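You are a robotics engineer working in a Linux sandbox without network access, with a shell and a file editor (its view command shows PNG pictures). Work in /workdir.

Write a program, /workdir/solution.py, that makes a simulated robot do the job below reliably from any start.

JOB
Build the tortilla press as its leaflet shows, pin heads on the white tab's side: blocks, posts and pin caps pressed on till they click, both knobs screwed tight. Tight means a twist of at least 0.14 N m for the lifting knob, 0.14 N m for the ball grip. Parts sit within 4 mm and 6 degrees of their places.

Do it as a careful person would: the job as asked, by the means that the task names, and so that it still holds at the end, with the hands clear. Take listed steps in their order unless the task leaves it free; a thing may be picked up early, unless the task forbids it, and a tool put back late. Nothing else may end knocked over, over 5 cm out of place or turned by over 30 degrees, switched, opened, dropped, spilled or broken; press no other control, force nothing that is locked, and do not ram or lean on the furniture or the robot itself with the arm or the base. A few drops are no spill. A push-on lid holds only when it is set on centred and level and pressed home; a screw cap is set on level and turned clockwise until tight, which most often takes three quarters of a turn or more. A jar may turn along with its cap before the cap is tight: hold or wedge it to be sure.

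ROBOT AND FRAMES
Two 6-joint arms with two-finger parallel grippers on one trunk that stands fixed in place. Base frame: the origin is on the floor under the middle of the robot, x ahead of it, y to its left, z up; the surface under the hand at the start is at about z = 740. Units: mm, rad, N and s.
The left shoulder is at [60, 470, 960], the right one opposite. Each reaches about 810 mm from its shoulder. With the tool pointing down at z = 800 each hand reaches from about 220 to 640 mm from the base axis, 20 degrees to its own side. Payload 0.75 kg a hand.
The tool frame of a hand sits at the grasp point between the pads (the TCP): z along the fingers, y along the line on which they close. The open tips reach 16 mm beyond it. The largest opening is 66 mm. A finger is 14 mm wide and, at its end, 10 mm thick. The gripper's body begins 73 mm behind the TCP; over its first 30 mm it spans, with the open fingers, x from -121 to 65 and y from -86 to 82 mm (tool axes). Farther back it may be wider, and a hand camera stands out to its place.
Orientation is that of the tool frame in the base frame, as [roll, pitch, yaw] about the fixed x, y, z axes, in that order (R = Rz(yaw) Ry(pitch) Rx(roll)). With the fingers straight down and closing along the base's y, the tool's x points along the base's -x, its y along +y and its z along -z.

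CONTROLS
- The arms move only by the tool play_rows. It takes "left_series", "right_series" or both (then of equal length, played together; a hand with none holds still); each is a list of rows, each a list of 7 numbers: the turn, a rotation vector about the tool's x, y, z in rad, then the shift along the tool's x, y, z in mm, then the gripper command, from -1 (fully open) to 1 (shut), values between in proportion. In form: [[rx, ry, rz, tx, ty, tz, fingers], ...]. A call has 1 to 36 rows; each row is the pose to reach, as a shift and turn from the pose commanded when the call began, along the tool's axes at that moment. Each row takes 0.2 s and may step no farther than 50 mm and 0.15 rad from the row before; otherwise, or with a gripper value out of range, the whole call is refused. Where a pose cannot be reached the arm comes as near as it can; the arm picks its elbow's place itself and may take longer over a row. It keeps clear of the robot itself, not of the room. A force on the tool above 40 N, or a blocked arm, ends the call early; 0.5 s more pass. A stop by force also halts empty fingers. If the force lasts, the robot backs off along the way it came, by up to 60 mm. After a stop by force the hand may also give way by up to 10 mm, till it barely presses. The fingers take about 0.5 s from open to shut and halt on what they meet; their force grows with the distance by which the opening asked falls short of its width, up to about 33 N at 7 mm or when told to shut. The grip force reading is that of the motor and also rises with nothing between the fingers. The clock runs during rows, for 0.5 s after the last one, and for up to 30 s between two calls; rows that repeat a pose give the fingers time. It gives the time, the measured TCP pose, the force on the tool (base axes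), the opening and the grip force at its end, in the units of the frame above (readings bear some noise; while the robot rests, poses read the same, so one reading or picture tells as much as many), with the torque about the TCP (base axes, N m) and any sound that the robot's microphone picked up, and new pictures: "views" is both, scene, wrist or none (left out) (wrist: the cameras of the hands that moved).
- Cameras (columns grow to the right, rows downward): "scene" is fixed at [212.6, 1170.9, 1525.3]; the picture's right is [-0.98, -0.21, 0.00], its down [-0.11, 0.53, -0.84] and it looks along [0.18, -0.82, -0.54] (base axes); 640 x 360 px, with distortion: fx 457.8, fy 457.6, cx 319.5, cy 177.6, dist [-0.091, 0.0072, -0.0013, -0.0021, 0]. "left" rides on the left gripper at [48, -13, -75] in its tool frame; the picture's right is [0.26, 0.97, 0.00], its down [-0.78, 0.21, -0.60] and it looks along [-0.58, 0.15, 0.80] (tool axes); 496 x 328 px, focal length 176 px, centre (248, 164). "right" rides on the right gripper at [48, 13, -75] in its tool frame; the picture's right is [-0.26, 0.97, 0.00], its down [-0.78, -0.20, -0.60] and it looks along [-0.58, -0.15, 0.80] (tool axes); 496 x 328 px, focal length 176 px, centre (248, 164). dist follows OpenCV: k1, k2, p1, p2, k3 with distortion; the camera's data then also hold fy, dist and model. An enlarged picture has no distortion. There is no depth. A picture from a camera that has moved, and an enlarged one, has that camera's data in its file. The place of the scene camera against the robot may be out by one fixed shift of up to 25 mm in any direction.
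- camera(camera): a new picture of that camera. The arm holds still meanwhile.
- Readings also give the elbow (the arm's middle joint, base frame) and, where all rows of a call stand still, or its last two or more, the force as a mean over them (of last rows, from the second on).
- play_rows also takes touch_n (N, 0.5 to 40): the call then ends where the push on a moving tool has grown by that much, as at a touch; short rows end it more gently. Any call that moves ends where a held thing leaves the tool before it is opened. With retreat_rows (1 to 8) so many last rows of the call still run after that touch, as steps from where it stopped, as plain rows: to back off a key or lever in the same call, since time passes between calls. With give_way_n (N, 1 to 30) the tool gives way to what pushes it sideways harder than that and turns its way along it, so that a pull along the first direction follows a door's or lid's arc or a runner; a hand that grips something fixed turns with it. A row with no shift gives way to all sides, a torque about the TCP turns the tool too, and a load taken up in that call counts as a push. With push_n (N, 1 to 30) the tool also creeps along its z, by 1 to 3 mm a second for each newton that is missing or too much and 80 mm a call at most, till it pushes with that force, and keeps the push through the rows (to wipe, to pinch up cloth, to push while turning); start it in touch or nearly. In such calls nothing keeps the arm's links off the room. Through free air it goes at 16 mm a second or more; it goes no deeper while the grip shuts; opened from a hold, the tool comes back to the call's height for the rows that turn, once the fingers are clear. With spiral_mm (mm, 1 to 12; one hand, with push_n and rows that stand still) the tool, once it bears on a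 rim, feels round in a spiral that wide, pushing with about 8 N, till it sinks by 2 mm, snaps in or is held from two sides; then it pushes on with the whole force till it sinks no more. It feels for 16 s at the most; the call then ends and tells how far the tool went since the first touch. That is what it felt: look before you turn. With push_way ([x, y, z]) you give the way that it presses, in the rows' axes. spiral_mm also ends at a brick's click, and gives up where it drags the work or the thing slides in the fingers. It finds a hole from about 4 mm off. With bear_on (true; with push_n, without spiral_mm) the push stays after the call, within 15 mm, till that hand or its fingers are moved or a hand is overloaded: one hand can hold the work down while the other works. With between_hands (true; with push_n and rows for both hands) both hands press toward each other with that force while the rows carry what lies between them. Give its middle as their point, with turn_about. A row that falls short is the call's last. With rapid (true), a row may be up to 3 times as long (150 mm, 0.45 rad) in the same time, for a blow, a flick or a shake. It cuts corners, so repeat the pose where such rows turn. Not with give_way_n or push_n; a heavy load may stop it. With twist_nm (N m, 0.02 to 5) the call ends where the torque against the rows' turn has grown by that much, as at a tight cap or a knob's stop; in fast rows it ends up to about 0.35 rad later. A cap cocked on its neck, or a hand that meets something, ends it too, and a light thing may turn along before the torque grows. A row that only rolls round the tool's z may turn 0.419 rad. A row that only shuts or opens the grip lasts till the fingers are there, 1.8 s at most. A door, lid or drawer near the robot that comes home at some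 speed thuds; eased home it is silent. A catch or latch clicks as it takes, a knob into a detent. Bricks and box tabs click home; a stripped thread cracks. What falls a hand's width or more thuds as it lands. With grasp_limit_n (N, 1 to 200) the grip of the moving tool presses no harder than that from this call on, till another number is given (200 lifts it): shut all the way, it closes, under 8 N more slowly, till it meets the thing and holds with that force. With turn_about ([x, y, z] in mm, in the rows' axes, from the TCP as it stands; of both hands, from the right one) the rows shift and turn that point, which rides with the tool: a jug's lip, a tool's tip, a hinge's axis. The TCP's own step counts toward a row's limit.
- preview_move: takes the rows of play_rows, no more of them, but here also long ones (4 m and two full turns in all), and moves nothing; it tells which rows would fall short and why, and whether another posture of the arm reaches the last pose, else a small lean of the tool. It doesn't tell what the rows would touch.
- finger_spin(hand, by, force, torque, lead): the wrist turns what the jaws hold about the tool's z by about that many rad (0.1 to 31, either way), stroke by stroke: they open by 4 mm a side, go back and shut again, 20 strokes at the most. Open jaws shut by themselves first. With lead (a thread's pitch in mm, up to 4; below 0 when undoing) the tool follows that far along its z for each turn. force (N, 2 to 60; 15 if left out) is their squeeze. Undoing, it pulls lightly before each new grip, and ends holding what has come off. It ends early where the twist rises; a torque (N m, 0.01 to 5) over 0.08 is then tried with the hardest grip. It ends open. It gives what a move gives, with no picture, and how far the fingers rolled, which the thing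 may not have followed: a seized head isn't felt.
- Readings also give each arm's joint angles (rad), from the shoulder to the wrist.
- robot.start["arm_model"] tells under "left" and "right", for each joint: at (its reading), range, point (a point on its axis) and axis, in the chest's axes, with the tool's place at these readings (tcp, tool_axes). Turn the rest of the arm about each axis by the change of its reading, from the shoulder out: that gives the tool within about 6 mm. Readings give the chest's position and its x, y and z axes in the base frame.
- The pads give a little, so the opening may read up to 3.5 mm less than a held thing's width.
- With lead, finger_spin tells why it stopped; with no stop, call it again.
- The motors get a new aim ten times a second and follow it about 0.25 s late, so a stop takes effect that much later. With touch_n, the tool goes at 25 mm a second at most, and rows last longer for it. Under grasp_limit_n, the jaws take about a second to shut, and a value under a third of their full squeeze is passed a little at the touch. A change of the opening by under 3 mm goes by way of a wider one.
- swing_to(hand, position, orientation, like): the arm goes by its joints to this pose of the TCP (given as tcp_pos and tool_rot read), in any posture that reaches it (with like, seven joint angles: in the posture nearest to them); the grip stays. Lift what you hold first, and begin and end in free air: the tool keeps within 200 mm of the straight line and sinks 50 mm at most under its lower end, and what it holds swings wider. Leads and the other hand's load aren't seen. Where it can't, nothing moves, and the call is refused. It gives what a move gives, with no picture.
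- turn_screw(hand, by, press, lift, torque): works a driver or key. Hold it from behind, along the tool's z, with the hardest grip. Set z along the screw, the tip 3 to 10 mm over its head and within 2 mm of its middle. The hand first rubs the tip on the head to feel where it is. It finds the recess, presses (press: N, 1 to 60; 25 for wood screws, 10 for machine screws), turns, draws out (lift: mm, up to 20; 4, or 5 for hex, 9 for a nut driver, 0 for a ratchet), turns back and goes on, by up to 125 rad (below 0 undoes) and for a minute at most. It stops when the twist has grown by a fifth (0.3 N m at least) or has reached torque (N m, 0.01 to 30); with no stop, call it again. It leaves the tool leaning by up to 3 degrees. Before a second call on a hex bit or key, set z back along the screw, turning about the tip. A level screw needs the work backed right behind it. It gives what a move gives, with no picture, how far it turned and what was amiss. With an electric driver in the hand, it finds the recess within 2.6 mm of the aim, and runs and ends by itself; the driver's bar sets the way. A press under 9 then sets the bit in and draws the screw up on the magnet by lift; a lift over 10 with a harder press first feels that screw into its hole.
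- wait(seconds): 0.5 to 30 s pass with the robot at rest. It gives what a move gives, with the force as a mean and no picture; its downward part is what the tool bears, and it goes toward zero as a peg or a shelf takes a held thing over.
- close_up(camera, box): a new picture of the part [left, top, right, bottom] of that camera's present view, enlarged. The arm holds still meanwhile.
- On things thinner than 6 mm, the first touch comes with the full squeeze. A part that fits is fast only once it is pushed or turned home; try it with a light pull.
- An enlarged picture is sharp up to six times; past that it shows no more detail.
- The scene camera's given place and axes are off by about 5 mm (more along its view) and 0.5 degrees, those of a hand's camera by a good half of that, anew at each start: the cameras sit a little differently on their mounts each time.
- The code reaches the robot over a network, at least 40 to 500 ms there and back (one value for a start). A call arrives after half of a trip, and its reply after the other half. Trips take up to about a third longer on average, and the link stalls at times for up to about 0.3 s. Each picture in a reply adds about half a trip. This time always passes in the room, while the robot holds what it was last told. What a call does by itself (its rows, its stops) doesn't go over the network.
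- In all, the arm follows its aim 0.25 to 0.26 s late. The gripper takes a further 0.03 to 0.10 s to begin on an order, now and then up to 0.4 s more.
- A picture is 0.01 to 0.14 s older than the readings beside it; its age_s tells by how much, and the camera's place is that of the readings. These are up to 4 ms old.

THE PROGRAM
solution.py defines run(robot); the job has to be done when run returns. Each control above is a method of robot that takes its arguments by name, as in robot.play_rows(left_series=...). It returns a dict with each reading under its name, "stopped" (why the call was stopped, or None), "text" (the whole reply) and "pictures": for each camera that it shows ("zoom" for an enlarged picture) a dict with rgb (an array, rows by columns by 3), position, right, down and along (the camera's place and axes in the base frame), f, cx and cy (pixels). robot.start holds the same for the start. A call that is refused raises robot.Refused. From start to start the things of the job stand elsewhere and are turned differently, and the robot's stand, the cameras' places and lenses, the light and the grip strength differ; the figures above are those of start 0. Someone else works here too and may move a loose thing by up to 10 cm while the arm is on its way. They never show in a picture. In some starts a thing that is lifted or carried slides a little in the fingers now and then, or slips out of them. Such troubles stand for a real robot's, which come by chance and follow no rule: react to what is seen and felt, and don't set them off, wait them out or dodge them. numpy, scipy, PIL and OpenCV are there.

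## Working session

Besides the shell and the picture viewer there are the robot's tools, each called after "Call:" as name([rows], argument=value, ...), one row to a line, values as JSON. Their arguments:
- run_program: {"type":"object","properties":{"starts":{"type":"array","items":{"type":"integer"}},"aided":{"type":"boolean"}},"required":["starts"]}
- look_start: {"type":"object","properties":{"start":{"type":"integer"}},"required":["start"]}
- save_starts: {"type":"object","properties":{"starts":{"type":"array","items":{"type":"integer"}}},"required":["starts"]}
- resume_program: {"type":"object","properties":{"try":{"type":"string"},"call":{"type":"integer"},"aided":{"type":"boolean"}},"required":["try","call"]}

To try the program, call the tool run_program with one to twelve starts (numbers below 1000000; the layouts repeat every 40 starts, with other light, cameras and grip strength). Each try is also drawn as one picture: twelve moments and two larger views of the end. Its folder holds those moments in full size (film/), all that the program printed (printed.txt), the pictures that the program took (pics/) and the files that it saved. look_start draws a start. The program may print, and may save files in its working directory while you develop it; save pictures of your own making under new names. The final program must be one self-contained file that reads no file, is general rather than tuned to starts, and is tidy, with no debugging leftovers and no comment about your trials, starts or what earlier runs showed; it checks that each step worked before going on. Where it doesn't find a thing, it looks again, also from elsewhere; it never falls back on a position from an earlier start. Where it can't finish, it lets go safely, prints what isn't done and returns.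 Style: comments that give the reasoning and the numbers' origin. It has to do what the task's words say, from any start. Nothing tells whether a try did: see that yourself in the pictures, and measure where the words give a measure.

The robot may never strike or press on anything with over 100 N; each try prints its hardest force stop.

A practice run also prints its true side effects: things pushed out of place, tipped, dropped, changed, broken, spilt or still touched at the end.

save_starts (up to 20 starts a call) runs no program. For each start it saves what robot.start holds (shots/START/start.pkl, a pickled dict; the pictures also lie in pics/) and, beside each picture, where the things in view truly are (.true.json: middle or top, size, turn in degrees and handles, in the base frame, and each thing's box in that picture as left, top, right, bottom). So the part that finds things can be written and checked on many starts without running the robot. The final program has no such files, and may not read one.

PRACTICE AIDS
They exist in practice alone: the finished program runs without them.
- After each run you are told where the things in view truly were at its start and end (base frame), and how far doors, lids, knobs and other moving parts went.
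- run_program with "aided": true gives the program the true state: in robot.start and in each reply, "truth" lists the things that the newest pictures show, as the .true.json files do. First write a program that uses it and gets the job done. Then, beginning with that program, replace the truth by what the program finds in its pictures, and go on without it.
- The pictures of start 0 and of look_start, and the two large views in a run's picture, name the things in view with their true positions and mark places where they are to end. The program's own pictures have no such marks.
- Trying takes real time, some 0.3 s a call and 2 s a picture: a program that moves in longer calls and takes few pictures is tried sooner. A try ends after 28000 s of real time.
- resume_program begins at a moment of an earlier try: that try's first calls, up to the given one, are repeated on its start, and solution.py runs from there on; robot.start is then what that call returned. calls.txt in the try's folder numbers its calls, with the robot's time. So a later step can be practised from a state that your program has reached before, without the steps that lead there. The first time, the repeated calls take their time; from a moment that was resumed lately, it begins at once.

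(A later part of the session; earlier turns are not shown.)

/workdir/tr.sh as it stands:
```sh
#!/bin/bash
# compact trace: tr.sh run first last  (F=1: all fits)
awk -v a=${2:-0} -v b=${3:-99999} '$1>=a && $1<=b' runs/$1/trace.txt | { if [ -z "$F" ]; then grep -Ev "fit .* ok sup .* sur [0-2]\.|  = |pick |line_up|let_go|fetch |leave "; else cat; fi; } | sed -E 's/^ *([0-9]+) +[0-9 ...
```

```bash
cd /workdir; ./tr.sh 032_start7 621 740 | cut -c1-190
```

```text
621 reviewed plate hole [0 0.5] tail [0 -0.5] TRUE hole [-0.3 0.2] tail [-0.3 0.2] lever hole [-0.7 0.9] tail [-0.7 -2] TRUE hole [-0.6 1.2] tail [-0.6 -2.3] base [423.4 110.3] -92.8
621 #### step cap
621 straighten plate 3.50
621 straighten lever 4.50
621 slide_press (Capping Capping Crowning)
621 slide base8 (Capping Capping Crowning)
621 plan cap21 4.5 right width 16 1.4/24 > 0.4/24 [427.7 -204.1 748] False cpu 0.9
621 plan cap22 6.5 right width 16 1.9/34 > 0.5/34 [505 -4.5 748] False cpu 0.7
621 plan ball17 4.1 right width 30 0.2/24 > 0.2/24 [505 3 740] False cpu 0.4
621 plan cap21 4.3 right width 16 0.8/34 > 0.3/34 [336.1 -76.4 748] False cpu 0.6
621 plan cap22 2.4 right width 16 0.4/0 > 0.0/0 [362.5 -47 748] False cpu 0.6
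621 plan ball17 1.7 right width 30 0.0/0 > 0.0/0 [330 -22 740] False cpu 0.3
621 plan cap21 5.2 right width 16 1.4/24 > 0.2/24 [557.3 -229.1 748] False cpu 0.6
621 plan cap22 5.6 right width 16 0.8/24 > 0.8/24 [280 145.5 748] False cpu 0.7
621 plan ball17 2.5 right width 30 0.2/24 > 0.2/24 [305 103 740] False cpu 0.6
621 plan cap21 4.2 right width 16 0.8/34 > 0.3/34 [405 -29.5 748] False cpu 0.6
621 plan cap22 2.9 right width 16 0.4/0 > 0.0/0 [380 -29.5 748] False cpu 0.6
621 plan ball17 1.5 right width 30 0.0/0 > 0.0/0 [355 3 740] False cpu 0.3
621 plan cap21 4.5 right width 16 0.8/34 > 0.5/34 [372.5 -172 748] False cpu 0.7
621 plan cap22 5.6 right width 16 1.9/34 > 0.5/34 [505 -4.5 748] False cpu 0.6
621 plan ball17 4.1 right width 30 0.2/24 > 0.2/24 [505 3 740] False cpu 0.4
621 SLIDE to [393.4 110.3] -52.8 via [408.4 110.3] [('left',array([-127.,-58.,22]),array([0.,0.,-1]),np.float64(0.0)),('right',array([128.,-59.,23]),array([-0.21,0.12,-0.97]),np.float64(0.1)
621 reach Hold base8 [1 0 0] alone=True
621 travel left [372.3 251.9 794.1]
624 close_in left [372.3 251.6 764] None 2.9/1.6/0.3 [2.2 -1.7 1.8] F [-4.9 3.8 2.2]
626 close_in left [372.2 250.5 764] None 0.4/-0.3/0.1 [-0.3 0.3 0.3] F [-5.5 4.8 2.4]
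626 reach Hold base8 [-1 -0 -0] alone=False
626 travel right [357.6 -26.8 795.8]
629 close_in right [357.3 -26.7 765.8] None 1.9/-0.5/0.4 [-1.8 -0.5 0.8] F [-5.4 -8 1.6]
631 close_in right [357.4 -25.7 765.8] None 0.7/0.9/0.3 [0.4 0.9 0.5] F [-6 -8.2 0.9]
632 both [('left',array([-9.5,13.2,2.1]),array([372.5,237.4,764.1])),('right',array([-6.5,-15.9,-0.4]),array([357.9,-13.5,765.5]))]
633 truth base [397,107,756] -58.0 0 [740,772]
633 truth disc [385,99,770] -58.0 0 [759,781]
633 truth plate [389,119,783] -59.0 0 [764,802]
633 truth lever [390,114,818] -56.0 0 [802,834]
633 truth long pin [347,183,772] 122.0 90 [762,783]
633 truth short pin [437,23,811] 121.0 90 [801,822]
633 truth block [374,201,775] 123.0 0 [762,788]
633 truth block [323,168,775] 122.0 0 [762,788]
633 truth post [431,19,795] 122.0 0 [762,827]
633 truth post [463,39,795] -58.0 0 [762,827]
633 truth knob [373,44,792] -145.0 0 [782,802]
633 both [('left',array([-4.6,15.2,3.1]),array([282.8,176.6,765.8])),('right',array([-8 ,-19.4,2.6]),array([423.4,-31.1,763.4]))]
634 truth disc [385,98,770] -58.0 0 [759,781]
634 truth block [373,200,775] 123.0 0 [762,788]
634 both [('left',array([4 ,-6.8,-4.8]),array([276.4,186.8,764.8])),('right',array([10.7,10.4,-4.6]),array([432 ,-41.8,763.2]))]
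635 glide left [276.4 186.8 854.8] left [-1.6 0.5 -0.8] F [0 -0.5 -5.6] 
636 glide right [431.7 -42.2 854.3] left [-1.3 1.8 0.5] F [-0.7 -0.4 -5.1] 
636 review 
636 overlook [401.04 106.51 814.48] 240 (left right)
636 travel right [330 -440 1010]
637 travel left [394.9 119.8 979.1]
643 reviewed plate hole [1.5 0.4] tail [1.4 -2.5] TRUE hole [1.3 0.9] tail [1.3 -1.7] lever hole [0.3 -0.1] tail [0.3 -5.5] TRUE hole [0.7 1.3] tail [0.8 -5.7] base [402.1 105.3] -57.8
643 #### step pin lever
643 push_home short pin20
643 reach Hold base8 [0 1 0]
643 travel left [330 440 1010]
644 travel right [390.5 -10.7 854.3]
647 close_in right [390.6 -10.9 824.3] None 1.2/-0.5/0.1 [-0.9 0.5 -0.9] F [-6.5 -7.8 1.3]
649 close_in right [391.2 -10.6 824.3] None 1.0/1.1/0.1 [1.3 0.1 0.8] F [-4.2 -6.4 2.8]
650 truth short pin [446,28,811] 122.0 90 [801,822]
650 glide right [410.8 1.7 824.3] left [3.1 -0.5 2.1] F [-10.8 -13.9 0.8] 
651 glide right [399.3 -5.5 824.3] left [-2.3 0.7 0.1] F [9.2 12.6 -2.6] 
652 glide right [401.6 -6.2 864.2] left [-1.3 0.2 -0.5] F [1.4 2.7 -5.7] 
653 glide right [402.9 -6.4 884.7] left [-1.1 -0.8 0.2] F [0.7 1.2 -5.2] 
655 review 
655 overlook [401.79 104.62 814.49] 240 (left right)
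655 travel right [330 -440 1010]
656 travel left [395.7 118 979.1]
661 reviewed plate hole [1.5 0.5] tail [1.5 -2.6] TRUE hole [1.3 0.9] tail [1.3 -1.7] lever hole [0.4 -0.2] tail [0.4 -5.7] TRUE hole [0.7 1.3] tail [0.8 -5.7] base [402.2 105.3] -57.8
661 #### step cap
661 straighten plate 3.50
661 straighten lever 4.50
661 centre lever12 Hold -0.00
661 travel left [356.9 177.3 877.1]
664 close_in left [356.7 176.9 845.1] None 1.7/-0.7/0.3 [-1.1 -1.3 0.7] F [0.1 -0.9 3.5]
666 close_in left [356.6 176.8 845.1] None 0.7/-1.6/0.2 [0.6 0.4 1.6] F [-2.7 2.7 0.8]
667 glide left [356.6 176.8 822.1] left [0.2 0.2 -2] F [0.4 -0.7 2.8] 
668 truth lever [392,115,818] -58.0 0 [802,834]
668 fingers left 0 gap 19.7
669 fingers left 29.7 gap 29.4
670 glide left [356.4 177.5 872.3] left [-1.2 0.7 -1.1] F [0.8 -0.4 -5.4] 
671 glide left [357.7 176.8 923.4] left [-0.6 0.4 -1.8] F [-0.2 -0.9 -5] 
673 left lever hole [-0.1 -0.3] tail [-0.1 1.1] TRUE hole [1 -0] tail [1 -0]
673 slide_press (Capping Capping Crowning)
673 plan cap21 4.4 right width 16 0.8/34 > 0.3/34 [336.1 -76.4 748] False cpu 0.6
673 grasp cap21 Hold
673 travel left [330 440 1010]
674 travel right [526.7 -130.5 826.1]
678 close_in right [526.4 -130.7 790] None 1.0/-0.5/0.3 [-0.9 -0.3 0.5] F [-5.8 -5.4 3.3]
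681 close_in right [526.4 -130.7 790.1] None 1.2/-0.6/0.2 0.6/1.6/0.2 [0.5 0.3 -1.6] F [-6.8 -4.4 3.6]
682 glide right [526.4 -130.7 771.1] left [1.1 0.1 -0.9] F [-5.1 -5 4.1] 
683 truth cap [525,-128,758] 90.0 88 [749,767]
683 fingers right 0 gap 15.0
684 glide right [526 -130.4 802] left [-1.5 -2.6 -2.8] F [5.7 5.3 -5.4] 
685 set_down right [336.1 -76.4 748]
685 travel right [333 -74.1 787.8]
688 close_in right [332.9 -74 770.5] None 1.5/-0.4/0.1 [1.5 0.2 0.4] F [-6.2 -5.1 3.7]
689 glide right [332.9 -74 761.5] left [0.1 0.8 -0.8] F [-7.1 -5.4 5] 
690 truth cap [325,-71,748] -126.0 90 [738,758]
690 fingers right 27.0 gap 26.9
691 glide right [333 -74.3 815.6] left [-3.5 -0.4 -1.9] F [2.5 4.3 -5.8] 
692 plan cap21 1.5 left width 16 0.1/12 > 0.7/19 [474.9 42.1 812] cpu 0.3
692 grasp cap21 Hold
692 travel right [330 -440 1010]
693 travel left [324.9 -70.3 816.8]
696 close_in left [324.5 -70.2 780.7] None 1.9/2.8/0.3 [1.1 1.5 -2.8] F [-3.6 6.8 2.8]
698 close_in left [324.5 -70.3 780.7] None 0.6/2.9/0.3 [-0.1 0.6 -2.9] F [0.1 -2.5 3.5]
699 glide left [324.5 -70.3 761.7] left [0.7 -0 1] F [0.8 -0.1 2.9] 
700 fingers left 0 gap 14.6
701 glide left [323.8 -70.2 790.6] left [0.5 -1.8 3.7] F [2 -6.5 -5.8] 
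702 travel left [498.5 61.1 849.6]
707 close_in left [497.7 60.5 824.7] None 1.8/0.7/0.3 [-1.3 0.7 -1.2] F [12.9 -9.4 -2]
709 reach Hold base8 [0 1 0] alone=False
709 travel right [392.6 -5.7 853.7]
712 close_in right [392.5 -6 823.7] None 1.5/-0.3/0.4 [-1 1 -0.4] F [-4.2 -9.6 2.1]
716 close_in right [393.3 -5.4 823.7] None 1.6/-0.4/0.1 1.6/-0.5/0.1 1.0/0.6/0.3 [1 -0.5 -0.3] F [-4.6 -9.5 2.1]
717 truth short pin [447,29,811] 121.0 90 [801,822]
717 truth post [432,19,795] 122.0 2 [762,828]
717 > play_rows {} heard: pop
717 glide right [403 0.7 823.7] left [1.3 -1.3 -1.7] F [-7.1 -11.8 3.3] 
717 enter Fitting 5 (1.60 1.60)
718 truth lever [393,116,818] -57.0 0 [802,834]
718 truth post [432,20,795] 122.0 2 [762,828]
718 truth knob [374,44,792] -145.0 0 [782,802]
719 close_in left [493.3 57.4 824.8] None 2.9/-0.2/0.2 0.8/0.1/0.2 [0.3 -0.7 0.3] F [14.1 -10.2 -3.4]
720 truth short pin [447,29,812] 121.0 90 [802,822]
720 glide left [486.5 53.1 824.8] left [-4.8 -5.2 -0.7] F [15.8 -10.6 -3.9] miss [-1.5 -1.1 10.9] turn [0.2 -0.5 0.1]
721 truth short pin [447,29,812] 121.0 89 [802,822]
721 glide left [485.7 52.6 824.8] left [-5.4 -6.1 -1.1] F [14.3 -8.9 -3.7] miss [-1.8 -1.7 10.9] turn [0.3 -0.8 -0.1]
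724 glide left [494.8 58.8 824.8] left [2.5 1.7 -2] F [-11.1 9.2 -0.2] miss [0.7 -2 10.9] turn [-0.4 -0 0]
727 close_in left [493.1 57.6 825] None 0.8/0.1/0.3 [0.3 -0.6 0.4] F [14.1 -9.6 -3.4]
728 truth short pin [447,30,812] 121.0 89 [802,823]
728 glide left [486.4 53.3 825] left [-3.9 -4.1 -0.5] F [12.9 -9.9 -3.3] miss [-1 -0.8 9.5] turn [0.3 -0.6 -0.1]
729 truth short pin [447,30,812] 121.0 88 [802,823]
729 truth block [373,201,775] 123.0 0 [762,788]
729 glide left [485.5 52.8 825] left [-4.4 -4.4 -0.8] F [15.3 -11.5 -4.2] miss [-0.9 -1.1 9.1] turn [0.1 -0.6 -0.1]
732 truth base [398,107,756] -57.0 0 [740,772]
732 truth short pin [447,29,812] 123.0 88 [801,823]
732 truth post [432,20,795] 123.0 0 [762,827]
732 truth post [464,40,795] -57.0 0 [762,827]
732 truth knob [374,45,792] -145.0 0 [782,802]
732 > play_rows {} heard: snap
732 glide left [494.8 59 824.9] left [1 1 -0.8] F [-5.3 4.2 1.5] miss [0.6 -0.8 12.5] turn [-0.4 -0.2 0]
735 truth short pin [447,29,812] 123.0 89 [801,822]
735 close_in left [493.6 57.7 824.7] None 0.5/0.1/0.2 [-0.3 0.4 0] F [13.3 -10.5 -3.5]
736 glide left [486.9 53.4 824.7] left [-1.2 -0.2 -0.3] F [13.9 -10.5 -3.1] miss [1.1 0.3 5.1] turn [-0.2 -0.2 0.1]
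739 truth short pin [447,29,812] 123.0 88 [801,823]
739 both [('left',array([-2.15,2.07,-1.85]),array([486.6,53.8,826])),('right',array([-2.99,-7.27,-0.31]),array([402.5,3.4,826.9]))] miss [-0.3 -1.4 3.3] turn [-0.5 -0.4 0.2]
740 truth cap [481,50,811] 123.0 90 [800,821]
740 fingers left 20.6 gap 20.5
```

```bash
cd /workdir; ./tr.sh 032_start7 740 1003 | grep -v "close_in\|travel" | cut -c1-170 | awk 'NR<12 || $1>925 || /####|heard|cap/' | head -150
```

```text
740 truth cap [481,50,811] 123.0 90 [800,821]
740 fingers left 20.6 gap 20.5
741 glide right [391.9 -6.4 823.7] left [-0.6 -1.7 -1.6] F [5 11.8 -4.2] 
742 glide right [392.5 -4.7 875.4] left [0 -2.7 -2.7] F [3 4.5 -5.5] 
743 glide left [487 53.2 877] left [1.2 2 -1.8] F [1.4 -1.3 -4.8] 
743 press_again 
743 review 
743 overlook [402.92 105.22 787.91] 240 (left right)
749 reviewed plate hole [1.5 0.6] tail [1.4 -3] TRUE hole [0.7 0.3] tail [0.7 -2.3] lever hole [-0.1 0.6] tail [-0.1 1] TRUE hole [0.1 0.7] tail [0.1 0.7] base [402.3 105
749 reach Hold base8 [-0 -0 -1]
755 glide left [435.5 20.3 842.8] left [-0.4 0.5 -1.8] F [1.1 -0.7 5.8] 
872 #### step cap
872 plan cap22 2.5 right width 16 0.4/0 > 0.0/0 [362.5 -47 748] False cpu 0.6
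872 plan cap22 2.5 right width 16 0.4/0 > 0.0/0 [362.5 -47 748] False cpu 0.6
872 grasp cap22 Hold
889 truth cap [350,-48,748] -90.0 90 [738,758]
891 plan cap22 0.6 left width 16 0.3/12 > 0.2/12 [385.6 204.2 773.9] cpu 0.3
891 grasp cap22 Hold
899 truth cap [350,-45,748] -90.0 90 [738,757]
928 truth lever [393,117,818] -57.0 0 [802,834]
928 truth long pin [347,185,773] 123.0 89 [762,784]
928 > play_rows {} heard: snap
928 both [('left',array([12.02,-3.03,-4.14]),array([396.6,212.3,784])),('right',array([-0.75,5.31,-2.22]),array([298.7,146.7,786.3]))] miss [-1.4 1.2 0.6] turn [-0.2 -0.3
929 both [('left',array([1.82,-1.14,-1.85]),array([396.6,212.1,784.2])),('right',array([1.16,4.67,-2.55]),array([298 ,146.5,785.9]))] miss [-1.3 1 0.5] turn [-0.2 -0 -0.2
930 truth long pin [347,185,772] 123.0 90 [762,783]
930 truth cap [387,210,772] 123.0 90 [763,782]
930 fingers left 20.9 gap 20.6
931 glide right [287.1 137.3 786.6] left [-0.5 -0.7 -1] F [6.9 16.9 -5.1] 
932 glide right [287.6 138 837.6] left [1.3 -1.2 -1.7] F [-1 -1.3 -4.8] 
933 glide left [396.7 212 834.4] left [-0.4 1.9 0.4] F [0 0.6 -5.6] 
933 #### step knob ball lever
933 slide_press (Crowning)
933 slide base8 (Crowning)
933 plan ball17 1.7 right width 30 0.0/0 > 0.0/0 [330 -22 740] False cpu 0.3
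933 plan ball17 1.7 right width 30 0.0/0 > 0.0/0 [330 -22 740] False cpu 0.3
933 grasp ball17 Hold
941 glide right [494.8 -215.3 772.3] left [-1 1 -1.6] F [1.9 1.8 2] 
942 truth ball [491,-212,760] 75.0 1 [740,779]
942 fingers right 0 gap 28.7
943 glide right [495.6 -216.5 803.1] left [1.7 1.3 -0] F [1.6 0 -5.2] 
944 set_down right [330 -22 740]
948 glide right [328.5 -22 771.6] left [2.7 0.3 -1.8] F [-0.5 0.2 5.1] 
949 truth ball [324,-20,759] -57.0 0 [740,779]
949 fingers right 40.7 gap 40.6
950 glide right [324.9 -23.3 825.6] left [-0.2 -1.1 0.6] F [0.3 1 -5.3] 
951 plan ball17 0.0 left width 30 0.0/0 > 0.0/0 [344.3 195.9 822] cpu 0.2
951 grasp ball17 Hold
958 glide left [327 -22.4 772.6] left [1.8 -0.9 2.3] F [-6 10.6 3.4] 
959 truth ball [323,-21,760] -57.0 0 [740,779]
959 fingers left 0 gap 28.6
960 glide left [325.1 -22.2 800.1] left [-1.2 3 -2.6] F [2.8 -7.7 -4.9] 
969 enter Fitting 6
971 truth lever [393,117,818] -58.0 1 [802,834]
971 truth short pin [446,29,811] 123.0 90 [801,822]
971 truth cap [479,50,811] 122.0 90 [801,822]
971 glide left [345.2 197.8 856.1] left [-0.1 -0.4 0.9] F [0 -1 2.9] miss [0.1 -0.4 4.6] turn [-0 0.1 -0.1]
972 truth cap [480,50,811] 122.0 90 [801,822]
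973 truth short pin [446,29,812] 123.0 90 [801,822]
973 fit lever ok sup 0.92 sur 4.6 det 0.00 n 98 d [-0.8 -6.7 0.2] [0 -0 -0.7]
975 truth short pin [447,29,813] 123.0 89 [802,824]
975 truth cap [480,50,813] 123.0 89 [802,824]
975 glide left [340.3 195.8 853.1] left [-4.5 -2.3 -1.1] F [2.2 1.8 6.9] miss [-1.8 -5.1 3.6] turn [-0.2 0.3 0.8]
976 truth short pin [447,29,813] 123.0 90 [803,824]
976 truth cap [480,50,813] 123.0 90 [802,823]
976 glide left [340.3 195.8 852.1] left [-4 -2 -1.7] F [3.2 -1.1 9.6] miss [-1.8 -4.4 3.2] turn [-0.1 0.4 0.6]
977 truth ball [340,198,846] -144.0 0 [826,865]
977 fingers left 37.6 gap 37.6
978 truth lever [393,117,818] -57.0 0 [802,834]
978 glide left [340.8 196.5 902] left [-0 -0.3 -2.4] F [0.8 -0.2 -4.9] 
978 screw ball17
978 stroke ball17
981 fit lever FAIL sup 0.52 sur 1.1 det 0.00 n 202 d [0.4 2.4 0.7] [-0.1 0 -1.5]
982 fit lever FAIL sup 0.52 sur 1.2 det 0.00 n 188 d [0.4 2.4 1.1] [-0.1 0 -1.6]
982 !! Trouble('the lever is not where it was') 
982 #### TROUBLE Trouble('the lever is not where it was') see_work:216 < come_down:77 < straddle:90 < screw:374 < knob:353
982 recover 
982 withdraw left
982 withdraw right
982 search fallen=True
982 review 
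982 overlook [402.22 104.92 814.37] 240 (left right)
986 reviewed plate hole [0.8 -0.7] tail [0.8 -2.9] TRUE hole [-0.1 0.9] tail [-0.1 -1.8] lever hole [0.2 1.1] tail [0.2 -0.1] TRUE hole [-0.7 1.3] tail [-0.7 1.3] base [4
986 #### step knob ball lever
986 screw ball17
986 stroke ball17
994 glide left [343.8 196.9 858.8] left [-0.5 0.1 -1.2] F [0.7 -0.8 4.2] 
995 roll q6 1.389 cmd 1.403 twist -0.06 gap 38.7 z 857.6 F [0.5 0.3 0.8]
996 truth lever [392,119,818] -59.0 1 [802,834]
996 truth short pin [445,31,813] 122.0 90 [802,823]
996 truth post [431,20,796] 122.0 2 [763,829]
996 truth post [463,40,796] -58.0 1 [763,829]
996 truth cap [478,51,812] 122.0 90 [802,823]
996 truth ball [341,203,845] 44.0 1 [825,865]
996 > play_rows {'grasp_limit_n': 8.0} heard: pop,pop
996 roll q6 -1.733 cmd -1.738 twist -0.05 gap 29.2 z 857.8 F [-0.9 1.2 -0.8]
997 truth lever [392,119,818] -58.0 0 [802,834]
997 truth short pin [446,31,813] 122.0 90 [802,823]
997 truth post [431,20,796] 122.0 1 [763,829]
997 truth post [464,41,796] -58.0 0 [763,829]
997 truth cap [479,51,812] 122.0 90 [801,823]
997 truth ball [340,202,845] 45.0 0 [826,865]
997 roll q6 1.401 cmd 1.404 twist 0.04 gap 39.3 z 857.8 F [-0.8 2.2 0.5]
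998 truth plate [388,120,783] -58.0 0 [764,802]
998 truth lever [390,117,818] -57.0 1 [802,834]
998 truth short pin [446,30,813] 123.0 90 [802,823]
998 truth post [431,20,796] 123.0 0 [763,829]
998 truth post [463,41,796] -57.0 1 [763,829]
998 truth cap [478,52,812] 123.0 90 [802,823]
998 truth ball [337,199,845] -125.0 1 [825,865]
998 roll q6 -1.732 cmd -1.737 twist 0.05 gap 29.5 z 857.6 F [-3.5 4.2 0.2]
999 truth lever [390,117,818] -57.0 0 [802,834]
999 truth post [432,20,796] 123.0 0 [763,828]
999 truth cap [479,52,812] 123.0 90 [802,823]
999 truth ball [336,199,845] -125.0 0 [825,864]
999 roll q6 1.396 cmd 1.404 twist -0.0 gap 39.2 z 857.9 F [-1.1 2.1 0]
1000 truth lever [392,118,818] -58.0 1 [802,835]
1000 truth post [464,40,796] -58.0 0 [763,828]
1000 truth ball [342,201,845] 56.0 1 [825,865]
1000 roll q6 -1.733 cmd -1.738 twist 0.1 gap 29.3 z 857.9 F [-4.6 4 -0.2]
1001 truth lever [392,118,818] -58.0 0 [802,834]
1001 truth ball [341,201,844] 56.0 0 [825,864]
1001 roll q6 1.403 cmd 1.404 twist 0.01 gap 39.2 z 857.7 F [-3.9 5.1 1]
1002 truth lever [392,116,818] -58.0 1 [802,834]
1002 truth short pin [446,29,813] 122.0 90 [802,823]
1002 truth post [431,19,796] 123.0 0 [763,828]
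1002 truth cap [479,50,812] 122.0 90 [802,823]
1002 roll q6 -1.733 cmd -1.737 twist 0.05 gap 29.5 z 857.6 F [-0.1 0.1 0.4]
1003 truth lever [391,116,818] -57.0 0 [802,834]
1003 truth post [432,19,796] 123.0 0 [763,828]
1003 truth ball [339,198,844] -123.0 0 [824,863]
1003 roll q6 1.401 cmd 1.404 twist 0.04 gap 39.4 z 857.6 F [-1.4 1.1 1.2]
```

```bash
cd /workdir; F=1 ./tr.sh 032_start7 961 996 | cut -c1-170 | grep -v "truth\|  = " | head -90; ./tr.sh 032_start7 1003 1090 | grep -v "close_in\|travel\|roll q6" | cut -c1-190 | grep -i "heard\|post\|cap\|review\|####" | head -60
```

```text
961 fit ball ok sup 0.85 sur 0.9 det 0.87 n 141 d [-0.1 0.6 0.4] [-0 -0.2 -0]
961 line_up Fitting
961 travel left [345.7 197.6 895.5]
963 fit base ok sup 0.89 sur 2.2 det 0.80 n 249 d [-0.2 -0.1 0.6] [-0.4 -0.1 -0.2]
964 fit lever ok sup 0.86 sur 2.6 det 0.66 n 284 d [-1.4 0.2 1.1] [0.3 -0.2 0.1]
965 fit ball ok sup 0.91 sur 0.8 det 0.88 n 140 d [0 -0.3 0.4] [0.5 0.2 0]
966 close_in left [345.4 198 870.1] None 2.3/0.9/0.2 [-1.8 1.4 -0.9] F [0.4 -1.1 2.8]
967 fit base ok sup 0.91 sur 1.5 det 0.79 n 219 d [0.7 -0.2 -0] [-0.2 -0 -0.1]
968 fit lever ok sup 0.91 sur 2.9 det 0.27 n 254 d [-0.8 0 0.9] [0.4 0.1 0.1]
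969 fit ball ok sup 0.91 sur 0.3 det 0.90 n 137 d [0 -0.1 0.2] [0 0.1 0]
969 enter Fitting 6
970 close_in left [345.2 197.8 865.1] None 0.4/0.3/0.1 [-0.3 -0.3 -0.3] F [0 -1.6 3.8]
971 glide left [345.2 197.8 856.1] left [-0.1 -0.4 0.9] F [0 -1 2.9] miss [0.1 -0.4 4.6] turn [-0 0.1 -0.1]
972 fit base ok sup 0.89 sur 1.4 det 0.82 n 246 d [0.2 -0.3 -0.7] [-0.2 0 -0.1]
973 fit lever ok sup 0.92 sur 4.6 det 0.00 n 98 d [-0.8 -6.7 0.2] [0 -0 -0.7]
974 fit ball ok sup 0.93 sur 0.4 det 0.90 n 134 d [0 -0.2 0.2] [-0.1 0.1 0]
975 glide left [340.3 195.8 853.1] left [-4.5 -2.3 -1.1] F [2.2 1.8 6.9] miss [-1.8 -5.1 3.6] turn [-0.2 0.3 0.8]
976 glide left [340.3 195.8 852.1] left [-4 -2 -1.7] F [3.2 -1.1 9.6] miss [-1.8 -4.4 3.2] turn [-0.1 0.4 0.6]
976 let_go left lever12 9
977 fingers left 37.6 gap 37.6
978 glide left [340.8 196.5 902] left [-0 -0.3 -2.4] F [0.8 -0.2 -4.9] 
978 screw ball17
978 stroke ball17
978 = (Hold 1.57)
978 travel left [339.2 194.4 912.9]
980 fit base ok sup 0.89 sur 1.4 det 0.78 n 267 d [1 -0.6 0.3] [-0.1 0.1 -0]
981 fit lever FAIL sup 0.52 sur 1.1 det 0.00 n 202 d [0.4 2.4 0.7] [-0.1 0 -1.5]
982 fit lever FAIL sup 0.52 sur 1.2 det 0.00 n 188 d [0.4 2.4 1.1] [-0.1 0 -1.6]
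982 !! Trouble('the lever is not where it was') 
982 #### TROUBLE Trouble('the lever is not where it was') see_work:216 < come_down:77 < straddle:90 < screw:374 < knob:353
982 recover 
982 withdraw left
982 withdraw right
982 search fallen=True
982 review 
982 overlook [402.22 104.92 814.37] 240 (left right)
982 travel left [396.2 118.4 978.9]
983 = left
984 fit base ok sup 0.85 sur 0.5 det 0.79 n 331 d [-0.7 0.4 0.3] [0 0.1 -0.1]
985 fit plate ok sup 0.66 sur 1.2 det 0.45 n 334 d [-0.4 -0 -0.4] [-0.1 -0.2 0.4]
986 fit lever ok sup 0.87 sur 2.7 det 0.00 n 307 d [1.4 6.9 -0.6] [-0.1 0 1]
986 = left
986 reviewed plate hole [0.8 -0.7] tail [0.8 -2.9] TRUE hole [-0.1 0.9] tail [-0.1 -1.8] lever hole [0.2 1.1] tail [0.2 -0.1] TRUE hole [-0.7 1.3] tail [-0.7 1.3] base [4
986 #### step knob ball lever
986 screw ball17
986 stroke ball17
986 = (Hold 1.57)
986 travel left [344.7 196.4 913]
988 fit base ok sup 0.86 sur 1.3 det 0.84 n 298 d [0.5 -1.1 0.7] [-0.2 0 0]
989 fit lever ok sup 0.90 sur 1.5 det 0.00 n 158 d [-1.3 0.1 1.1] [0 -0 0.1]
990 fit ball ok sup 0.90 sur 1.8 det 0.51 n 128 d [-1.1 -0.2 2] [-0 0.1 -0]
991 close_in left [343.9 197 885.6] None 1.0/-1.0/0.2 [-0.1 1 1] F [-0.2 -0.4 2.5]
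992 fit ball ok sup 0.90 sur 0.8 det 0.85 n 134 d [0.1 -0.2 0.5] [0.1 -0.1 0]
993 close_in left [343.8 196.9 885.8] None 0.7/0.5/0.3 [-0 0.7 -0.5] F [-1.9 0.3 2]
994 glide left [343.8 196.9 858.8] left [-0.5 0.1 -1.2] F [0.7 -0.8 4.2] 
995 roll q6 1.389 cmd 1.403 twist -0.06 gap 38.7 z 857.6 F [0.5 0.3 0.8]
996 > play_rows {'grasp_limit_n': 8.0} heard: pop,pop
996 roll q6 -1.733 cmd -1.738 twist -0.05 gap 29.2 z 857.8 F [-0.9 1.2 -0.8]
1003 truth post [432,19,796] 123.0 0 [763,828]
1025 truth post [431,19,796] 123.0 1 [763,829]
1026 truth cap [478,50,812] 123.0 90 [801,823]
1027 truth post [431,19,796] 123.0 2 [763,829]
1028 truth cap [478,50,813] 122.0 90 [802,823]
1029 truth post [430,19,796] 123.0 4 [763,829]
1029 truth cap [477,49,814] 121.0 88 [803,825]
1030 truth post [429,18,796] 123.0 5 [763,829]
1030 truth cap [476,49,815] 121.0 88 [804,826]
1031 truth post [429,18,796] 123.0 6 [762,829]
1031 truth cap [476,51,769] 134.0 180 [762,777]
1032 truth post [428,18,796] 123.0 7 [762,830]
1032 truth post [463,40,796] -58.0 2 [763,829]
1033 truth post [428,18,796] 123.0 9 [762,830]
1034 truth post [462,40,796] -58.0 2 [763,830]
1039 review 
1043 reviewed plate hole [0.9 0] tail [0.9 -2.9] TRUE hole [-0.1 0.9] tail [-0.1 -1.8] lever hole [0.1 1.2] tail [0.1 -0.4] TRUE hole [-0.7 1.3] tail [-0.7 1.3] base [401.6 106.5] -57.5
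1043 review 
1047 reviewed plate hole [1.1 -0.3] tail [1.1 -2.8] TRUE hole [-0.1 0.9] tail [-0.1 -1.8] lever hole [-0.1 1.1] tail [-0 -0.4] TRUE hole [-0.7 1.3] tail [-0.7 1.3] base [401.7 106.8] -57.5
1053 > play_rows {} heard: snap
1054 review 
1058 reviewed plate hole [1 -0.1] tail [0.9 -3] TRUE hole [-0.1 0.9] tail [-0.1 -1.8] lever hole [0 0.8] tail [0 -0.5] TRUE hole [-0.7 1.3] tail [-0.7 1.3] base [401.7 106.9] -57.5
1064 truth post [465,40,796] -57.0 1 [763,828]
1065 > play_rows {} heard: snap
1066 review 
1070 reviewed plate hole [0.8 -0.7] tail [0.8 -2.6] TRUE hole [-0.1 0.9] tail [-0.1 -1.8] lever hole [-0.3 1.1] tail [-0.3 -0.3] TRUE hole [-0.7 1.3] tail [-0.7 1.3] base [401.8 105.8] -57.5
1070 #### step finish
1070 review 
1074 reviewed plate hole [0.9 -0.7] tail [0.9 -2.5] TRUE hole [-0.1 0.9] tail [-0.1 -1.8] lever hole [-0.3 1.1] tail [-0.3 -0.4] TRUE hole [-0.7 1.3] tail [-0.7 1.3] base [401.9 106.1] -57.5
1074 review 
1078 reviewed plate hole [0.9 -0.5] tail [0.9 -2.7] TRUE hole [-0.1 0.9] tail [-0.1 -1.8] lever hole [-0.2 1.2] tail [-0.2 -0.2] TRUE hole [-0.7 1.3] tail [-0.7 1.3] base [401.5 105.9] -57.5
1078 review 
1082 reviewed plate hole [0.9 -0.8] tail [0.9 -2.6] TRUE hole [-0.1 0.9] tail [-0.1 -1.8] lever hole [-0.2 1.1] tail [-0.1 -0.3] TRUE hole [-0.7 1.3] tail [-0.7 1.3] base [401.7 105.9] -57.5
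```

```bash
cd /workdir; cat src/c_vision.py; sed -n 279,300p src/e_arm.py
```

```text
# ----------------------------------------------------------------------------------------------
# Fitting shapes to the edges in pictures
# ----------------------------------------------------------------------------------------------
# Brightness and two colour differences. The colours count double: shadows and wood grain are
# mostly steps in brightness, the outlines of the parts are steps in colour too.
OPPONENT = np.array([[0.33, 0.34, 0.33], [1.6, -1.6, 0.0], [0.8, 0.8, -1.6]], np.float32)

# The materials as Gaussians over (log R/G, log G/B, log G), with the table's own colour moved to
# TABLE_TINT: name, mean, standard deviations, correlations (first with second, first with third,
# second with third).
TABLE_TINT = np.array([0.19, 0.28])
MATERIALS = [
    ("table", (0.19, 0.28, 5.08), (0.03, 0.05, 0.25), (0.6, -0.4, -0.3)),
    ("dark", (0.34, 0.21, 4.3), (0.08, 0.11, 0.35), (0.85, 0.0, 0.0)),
    ("oak", (0.39, 0.50, 4.65), (0.08, 0.12, 0.35), (0.7, -0.4, -0.3)),
    ("white", (0.04, 0.03, 5.3), (0.04, 0.05, 0.25), (0.5, 0.0, 0.0)),
    ("grey", (0.03, -0.02, 4.6), (0.08, 0.10, 0.4), (0.7, 0.0, 0.0)),
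    ("black", (0.03, -0.02, 3.5), (0.11, 0.13, 0.4), (0.6, 0.0, 0.0)),
    ("green", (-0.55, 0.42, 4.4), (0.22, 0.14, 0.4), (-0.5, 0.0, 0.0)),
    ("red", (1.05, 0.05, 3.9), (0.25, 0.10, 0.4), (0.3, -0.5, 0.0)),
]
# What each kind of piece may look like.
LOOKS = {"dark": ("dark",), "oak": ("oak",), "dowel": ("table", "oak"), "white": ("white", "grey"),
         "steel": ("white", "grey", "black"), "black": ("black", "grey"), "green": ("green",),
         "red": ("red",), "wood": ("dark", "oak"), "table": ("table",)}


def log_colours(rgb):
    logs = np.log(np.asarray(rgb, np.float32) + 6)
    return np.stack([logs[..., 0] - logs[..., 1], logs[..., 1] - logs[..., 2], logs[..., 1]], -1)


def table_tint(rgb):
    """The colour cast of a camera, from the table's colour in a wide picture (mean shift)."""
    values, mode = log_colours(rgb[::3, ::3]).reshape(-1, 3), np.r_[TABLE_TINT, 5.1]
    for width in (1.6, 1.2, 1.0, 1.0, 1.0):
        weights = np.exp(-0.5 * (((values - mode) / (width * np.array([0.05, 0.08, 0.3]))) ** 2).sum(1))
        mode = weights @ values / (weights.sum() + 1e-9)
    return mode[:2] - TABLE_TINT


class Picture:
    def __init__(self, data, tint=(0.0, 0.0)):
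        self.rgb = np.asarray(data["rgb"], np.uint8)
        self.height, self.width = self.rgb.shape[:2]
        self.f, self.centre = data["f"], np.array([data["cx"], data["cy"]]) - 0.5
        self.read = frame(square(np.array([data["right"], data["down"], data["along"]]).T),
                          data["position"])
        smooth = cv2.GaussianBlur(self.rgb.astype(np.float32), (0, 0), 0.6)
        self.colours = smooth @ OPPONENT.T
        self.logs = log_colours(smooth) - np.float32([*tint, 0])
        self.steps, self.odds = None, None

    def looks(self, kind):
        """For each pixel the chance that it shows this kind of piece."""
        if self.odds is None:
            odds = {}
            for name, mean, deviations, (ab, ac, bc) in MATERIALS:
                cover = np.outer(deviations, deviations) * [[1, ab, ac], [ab, 1, bc], [ac, bc, 1]]
                whiten = np.linalg.inv(np.linalg.cholesky(cover)).astype(np.float32)
                far = (((self.logs - np.float32(mean)) @ whiten.T) ** 2) @ np.ones(3, np.float32)
                # Student's t with 9 degrees of freedom: shadows and glare lie far out.
                odds[name] = odds.get(name, 0) + np.linalg.det(whiten) / (1 + far / 9) ** 6
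            total = sum(odds.values()) + np.float32(0.02)
            self.odds = {look: sum(odds[name] for name in names) / total for look, names in LOOKS.items()}
        return self.odds[kind]

    def project(self, points):
        return self.f * points[..., :2] / np.maximum(points[..., 2:], 1.0) + self.centre

    def rays(self, pixels):
        flat = (np.asarray(pixels, float) - self.centre) / self.f
        return np.concatenate([flat, np.ones_like(flat[..., :1])], -1)

    def inside(self, pixels, margin=0):
        return ((pixels >= margin) & (pixels <= np.array([self.width, self.height]) - 1 - margin)).all(-1)

    def sample(self, image, pixels):
        flat = pixels.reshape(len(pixels), -1, 2).astype(np.float32)
        values = cv2.remap(image, flat, None, cv2.INTER_LINEAR, borderMode=cv2.BORDER_REPLICATE)
        return values.reshape(pixels.shape[:-1] + image.shape[2:])

    def step_maps(self):
        """For 8 directions: how strong a step across that direction each pixel shows (0 to 1)."""
        if self.steps is None:
            smooth = cv2.GaussianBlur(self.colours, (0, 0), 0.7)
            level = cv2.GaussianBlur(smooth[..., 0], (0, 0), 2.0)[..., None] + 20
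            du = cv2.Sobel(smooth, cv2.CV_32F, 1, 0, scale=1 / 8) / level
            dv = cv2.Sobel(smooth, cv2.CV_32F, 0, 1, scale=1 / 8) / level
            uu, uv, vv = (du * du).sum(-1), (du * dv).sum(-1), (dv * dv).sum(-1)
            self.steps = np.zeros((8,) + uu.shape, np.float32)
            for k in range(8):
                c, s = np.cos(k * np.pi / 8), np.sin(k * np.pi / 8)
                across = c * c * uu + 2 * c * s * uv + s * s * vv
                along = uu + vv - across
                strength = np.sqrt(np.maximum(across - 4 * along, 0))
                self.steps[k] = cv2.dilate(strength / (strength + 0.04), np.ones((3, 3)))
        return self.steps

    def find_steps(self, pixels, normals, kinds, span):
        """The four best steps within span pixels across each point: offsets, appeal and strengths.
        On an outline, a step appeals in full only where the piece's colour ends at it."""
        offsets = np.arange(-span - 2, span + 3)
        tangents = normals[:, ::-1] * [1, -1]
        grid = (pixels[:, None, None] + offsets[:, None, None] * normals[:, None, None]
                + np.array([-1.5, 0, 1.5])[:, None] * tangents[:, None, None])
        profile = self.sample(self.colours, grid).mean(2)
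        slope = np.linalg.norm(profile[:, 2:] - profile[:, :-2], axis=-1) / 2
        before, peak, after = slope[:, :-2], slope[:, 1:-1], slope[:, 2:]
        level = (profile[:, :-4, 0] + profile[:, 4:, 0]) / 2 + 20
        strength = np.where((peak > before) & (peak >= after), peak / level, 0)
        at = offsets[2:-2] + np.clip((after - before) / (2 * (2 * peak - before - after) + 1e-6), -0.5, 0.5)
        strength = strength ** 2 / (strength ** 2 + 0.035 ** 2)
        appeal = strength.copy()
        for kind in set(kinds) - {""}:
            which = kinds == kind
            own = self.sample(self.looks(kind), grid[which]).mean(2)
            appeal[which] *= 0.2 + 0.8 * np.clip(1.5 * (own[:, :-4] - own[:, 4:]), 0, 1)
            strength[which] *= 0.6 + 0.4 * np.clip(2 * own[:, :-4], 0, 1)
        best = np.argsort(-appeal, 1)[:, :4]
        return [np.take_along_axis(values, best, 1) for values in (at, appeal, strength)]


class Outline:
    """Points along the visible edges of a shape in one picture."""

    def __init__(self, picture, shape, pose, blockers=(), spacing=4.0, most=400):
        """pose and the blockers' poses are given in the camera's frame."""
        eye = inv(pose)[:3, 3]
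        starts, ends, out, piece = shape.edges(eye)
        a, b = apply(pose, starts), apply(pose, ends)
        length = np.linalg.norm(picture.project(a) - picture.project(b), axis=1)
        length = np.minimum(length, 3 * picture.width) * (np.maximum(a[:, 2], b[:, 2]) > 20)
        total = np.r_[0, np.cumsum(length)]
        along = np.arange(spacing / 2, total[-1], spacing)
        edge = np.searchsorted(total, along, "right") - 1
        share = (along - total[edge]) / length[edge]
        points = starts[edge] + share[:, None] * (ends - starts)[edge]
        seen = apply(pose, points)
        keep = np.flatnonzero((seen[:, 2] > 20) & picture.inside(picture.project(seen), 4)
                              & (points[:, 2] > shape.true_from))
        keep = keep[~shape.hides(points[keep], eye, piece[edge[keep]])]
        for other, other_pose in blockers:
            back = inv(other_pose)
            keep = keep[~other.hides(apply(back, seen[keep]), back[:3, 3])]
        self.in_view = len(keep) / max(len(along), 1)
        if len(keep) > most:
            spacing *= len(keep) / most
            keep = keep[np.linspace(0, len(keep) - 1, most).astype(int)]
        edge = edge[keep]
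        self.scale = picture.f / seen[keep, 2]
        # Neighbouring points err alike: 32 pixels or 12 mm of an edge are worth one reading.
        self.worth = spacing / np.maximum(32, 12 * self.scale)
        self.picture, self.points, self.piece = picture, points[keep], piece[edge]
        self.ways, self.out = unit(ends - starts)[edge], out[edge]
        self.pixels = picture.project(seen[keep])
        tangents = unit(picture.project(apply(pose, self.points + 0.1 * self.ways)) - self.pixels)
        self.normals = tangents[:, ::-1] * [1, -1]
        outward = picture.project(apply(pose, self.points + 0.1 * self.out)) - self.pixels
        self.normals *= np.where(np.sum(outward * self.normals, 1) < 0, -1, 1)[:, None]
        self.outer = self.out.any(1)
        self.kinds = np.where(self.outer, np.array([p.colour or "" for p in shape.pieces])[self.piece], "")

    def best_shift(self, reach):
        """The shift in pixels, up to reach, that lays the outline best on the picture's steps."""
        maps = self.picture.step_maps()
        bins = np.round(np.arctan2(self.normals[:, 1], self.normals[:, 0]) / (np.pi / 8)).astype(int) % 8
        rim, size = reach + 4, 2 * reach + 1
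        padded = np.pad(maps, ((0, 0), (rim, rim), (rim, rim)), constant_values=0.2)
        own = {kind: np.pad(self.picture.looks(kind), rim, mode="edge") for kind in set(self.kinds) - {""}}

        def window(image, pixel):
            u, v = np.round(pixel).astype(int) + 4
            return image[v:v + size, u:u + size]

        score = np.zeros((size, size), np.float32)
        for k, pixel, normal, kind in zip(bins, self.pixels, self.normals, self.kinds):
            if kind:
                ends = window(own[kind], pixel - 3 * normal) - window(own[kind], pixel + 3 * normal)
                score += window(padded[k], pixel) * (0.2 + 0.8 * np.maximum(ends, 0))
            else:
                score += 0.4 * window(padded[k], pixel)
        score = cv2.GaussianBlur(score, (0, 0), 1.0)
        v, u = np.mgrid[-reach:reach + 1, -reach:reach + 1]
        best = np.argmax(score * (1 - 0.15 * (u * u + v * v) / reach ** 2))
        return np.array([u.flat[best], v.flat[best]], float)

    def rates(self, pose):
        """Pixels that each point moves in u and v for a shift and turn of the shape in its own axes."""
        seen = apply(pose, self.points)
        slope = np.zeros((len(seen), 2, 3))
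        slope[:, 0, 0] = slope[:, 1, 1] = 1
        slope[:, :, 2] = -seen[:, :2] / seen[:, 2:]
        slope = (slope * (self.picture.f / seen[:, 2])[:, None, None]) @ pose[:3, :3]
        return np.concatenate([slope, np.cross(self.points[:, None], slope)], 2)


def nudged(pose, step):
    return pose @ frame(rot(step[3:]), step[:3])


def own_difference(A, B):
    D = inv(A) @ B
    return np.r_[D[:3, 3], rotvec(D)]


class Fit:
    """The pose of a shape in the camera's frame, from pictures taken at one place.

    spread is the covariance of the guess, as a shift and turn in the shape's own axes.
    The search begins at start, if that is given, and stays within a few pixels of it if near is set.
    support is the share of the visible outline that found its edge, details the same without the
    shape's main piece."""

    def __init__(self, pictures, shape, guess, spread, blockers=(), start=None, near=False):
        self.pose = guess if start is None else start
        self.support, self.details, self.count, self.spread = 0.0, 0.0, 0, spread
        weight = np.linalg.inv(spread)
        widest = sorted(pictures, key=lambda picture: picture.f)[:1]
        if start is None:
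            self.slide(widest[0], shape, spread, blockers)
        for used, span, widths in ((widest, 20, (12, 8, 5)), (pictures, 9, (4, 2.5, 1.5)),
                                   (pictures, 4, (1.5, 1.0, 0.8)))[near:]:
            self.outlines = [Outline(picture, shape, self.pose, blockers) for picture in used]
            self.outlines = [outline for outline in self.outlines if len(outline.points)]
            self.count = sum(len(outline.points) for outline in self.outlines)
            if self.count < 8:
                self.support = 0.0
                continue
            found = [o.picture.find_steps(o.pixels, o.normals, o.kinds, span) for o in self.outlines]
            offsets, appeal, strengths = (np.vstack(column) for column in zip(*found))
            rates = np.vstack([np.einsum("nk,nkj->nj", o.normals, o.rates(self.pose)) for o in self.outlines])
            trust = np.concatenate([np.where(o.outer, 1.0, 0.5) * o.worth for o in self.outlines])
            scale = np.concatenate([o.scale for o in self.outlines])
            prior, step = own_difference(guess, self.pose), np.zeros(6)
            for width in np.repeat(widths, 3):
                # The shapes themselves are good to about 0.1 mm.
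                error = np.hypot(0.5 * width, 0.1 * scale)
                misses = (offsets - (rates @ step)[:, None]) / error[:, None]
                odds = appeal * np.exp(-0.5 * (misses / 2) ** 2)
                shares = odds / (odds.sum(1, keepdims=True) + 0.1)
                worth = trust / error ** 2
                information = (rates.T * (shares.sum(1) * worth)) @ rates + weight
                step = np.linalg.solve(information, rates.T @ ((shares * offsets).sum(1) * worth) - weight @ prior)
            self.pose, self.spread = nudged(self.pose, step), np.linalg.inv(information)
            self.hits = (strengths * np.exp(-0.5 * (misses / 3) ** 2)).max(1)
            self.support = float(np.average(self.hits, weights=trust))
            minor = np.concatenate([o.piece != 0 for o in self.outlines])
            self.details = self.hits[minor].sum() / (minor.sum() + 2)
        off = own_difference(guess, self.pose)
        self.surprise = float(np.sqrt(off @ weight @ off))

    @property
    def merit(self):
        return self.support * (1 + self.details / 2) * (self.surprise < 5.5)

    def slide(self, picture, shape, spread, blockers):
        """A first, wide search: the outline slides over the picture as a whole."""
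        outline = Outline(picture, shape, self.pose, blockers, most=200)
        if len(outline.points) < 8:
            return
        rates = outline.rates(self.pose).mean(0)
        pixel_spread = rates @ spread @ rates.T
        reach = int(np.clip(3 * np.sqrt(np.linalg.eigvalsh(pixel_spread)[-1]), 4, 90))
        gain = spread @ rates.T @ np.linalg.inv(pixel_spread + 0.01 * np.eye(2))
        self.pose = nudged(self.pose, gain @ outline.best_shift(reach))


def carry(T):
    """Takes a small shift and turn of one frame to that of a frame which stands at T in it."""
    R, p = T[:3, :3], T[:3, 3]
    A = np.zeros((6, 6))
    A[:3, :3] = A[3:, 3:] = R.T
    A[:3, 3:] = R.T @ np.cross(np.eye(3), p).T
    return A


def carried(spread, T):
    return carry(T) @ spread @ carry(T).T


def spread_of(shifts, degrees):
    return np.diag(np.r_[np.ones(3) * shifts, np.ones(3) * degrees * DEG] ** 2)
        path = self.line(goal, speed)
        way = path[-1] - self.solve(frame(goal[:3, :3], self.pose[:3, 3]))
        way = np.where(np.abs(path[-1] - self.q) > 0.02, path[-1] - self.q, way)
        self.ways = np.where(np.abs(way) > 0.008, way > 0, self.ways)
        self.play([Posture(self, self.lead(q)).tool for q in path + path[-1:]])

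    def creep(self, goal, way, point=(0, 0, 0)):
        """Inches along a way to a goal that is a few mm off. The aim begins short of it, and moves on
        till the readings show that a point of the hand is there."""
        step = self.solve(moved(goal, 3 * way)) - self.q
        self.ways = np.where(np.abs(step) > 0.002, step > 0, self.ways)
        for ahead in np.arange(-1.2, 3, 0.8):
            if self.miss(goal, point)[:3] @ way < 0.6:
                return
            path = self.line(moved(goal, ahead * way), 15)
            self.play([Posture(self, self.lead(q)).tool for q in path + path[-1:]])

    def leaning(self, goal, force, yielding=False):
        """Commands that lean on what holds the hand at a goal. They are worked out joint by joint,
        so that the force has no part that would shove the work sideways. A yielding hand only
        stands against the force: it is not helped over its own friction."""
        q = self.solve(goal)
```

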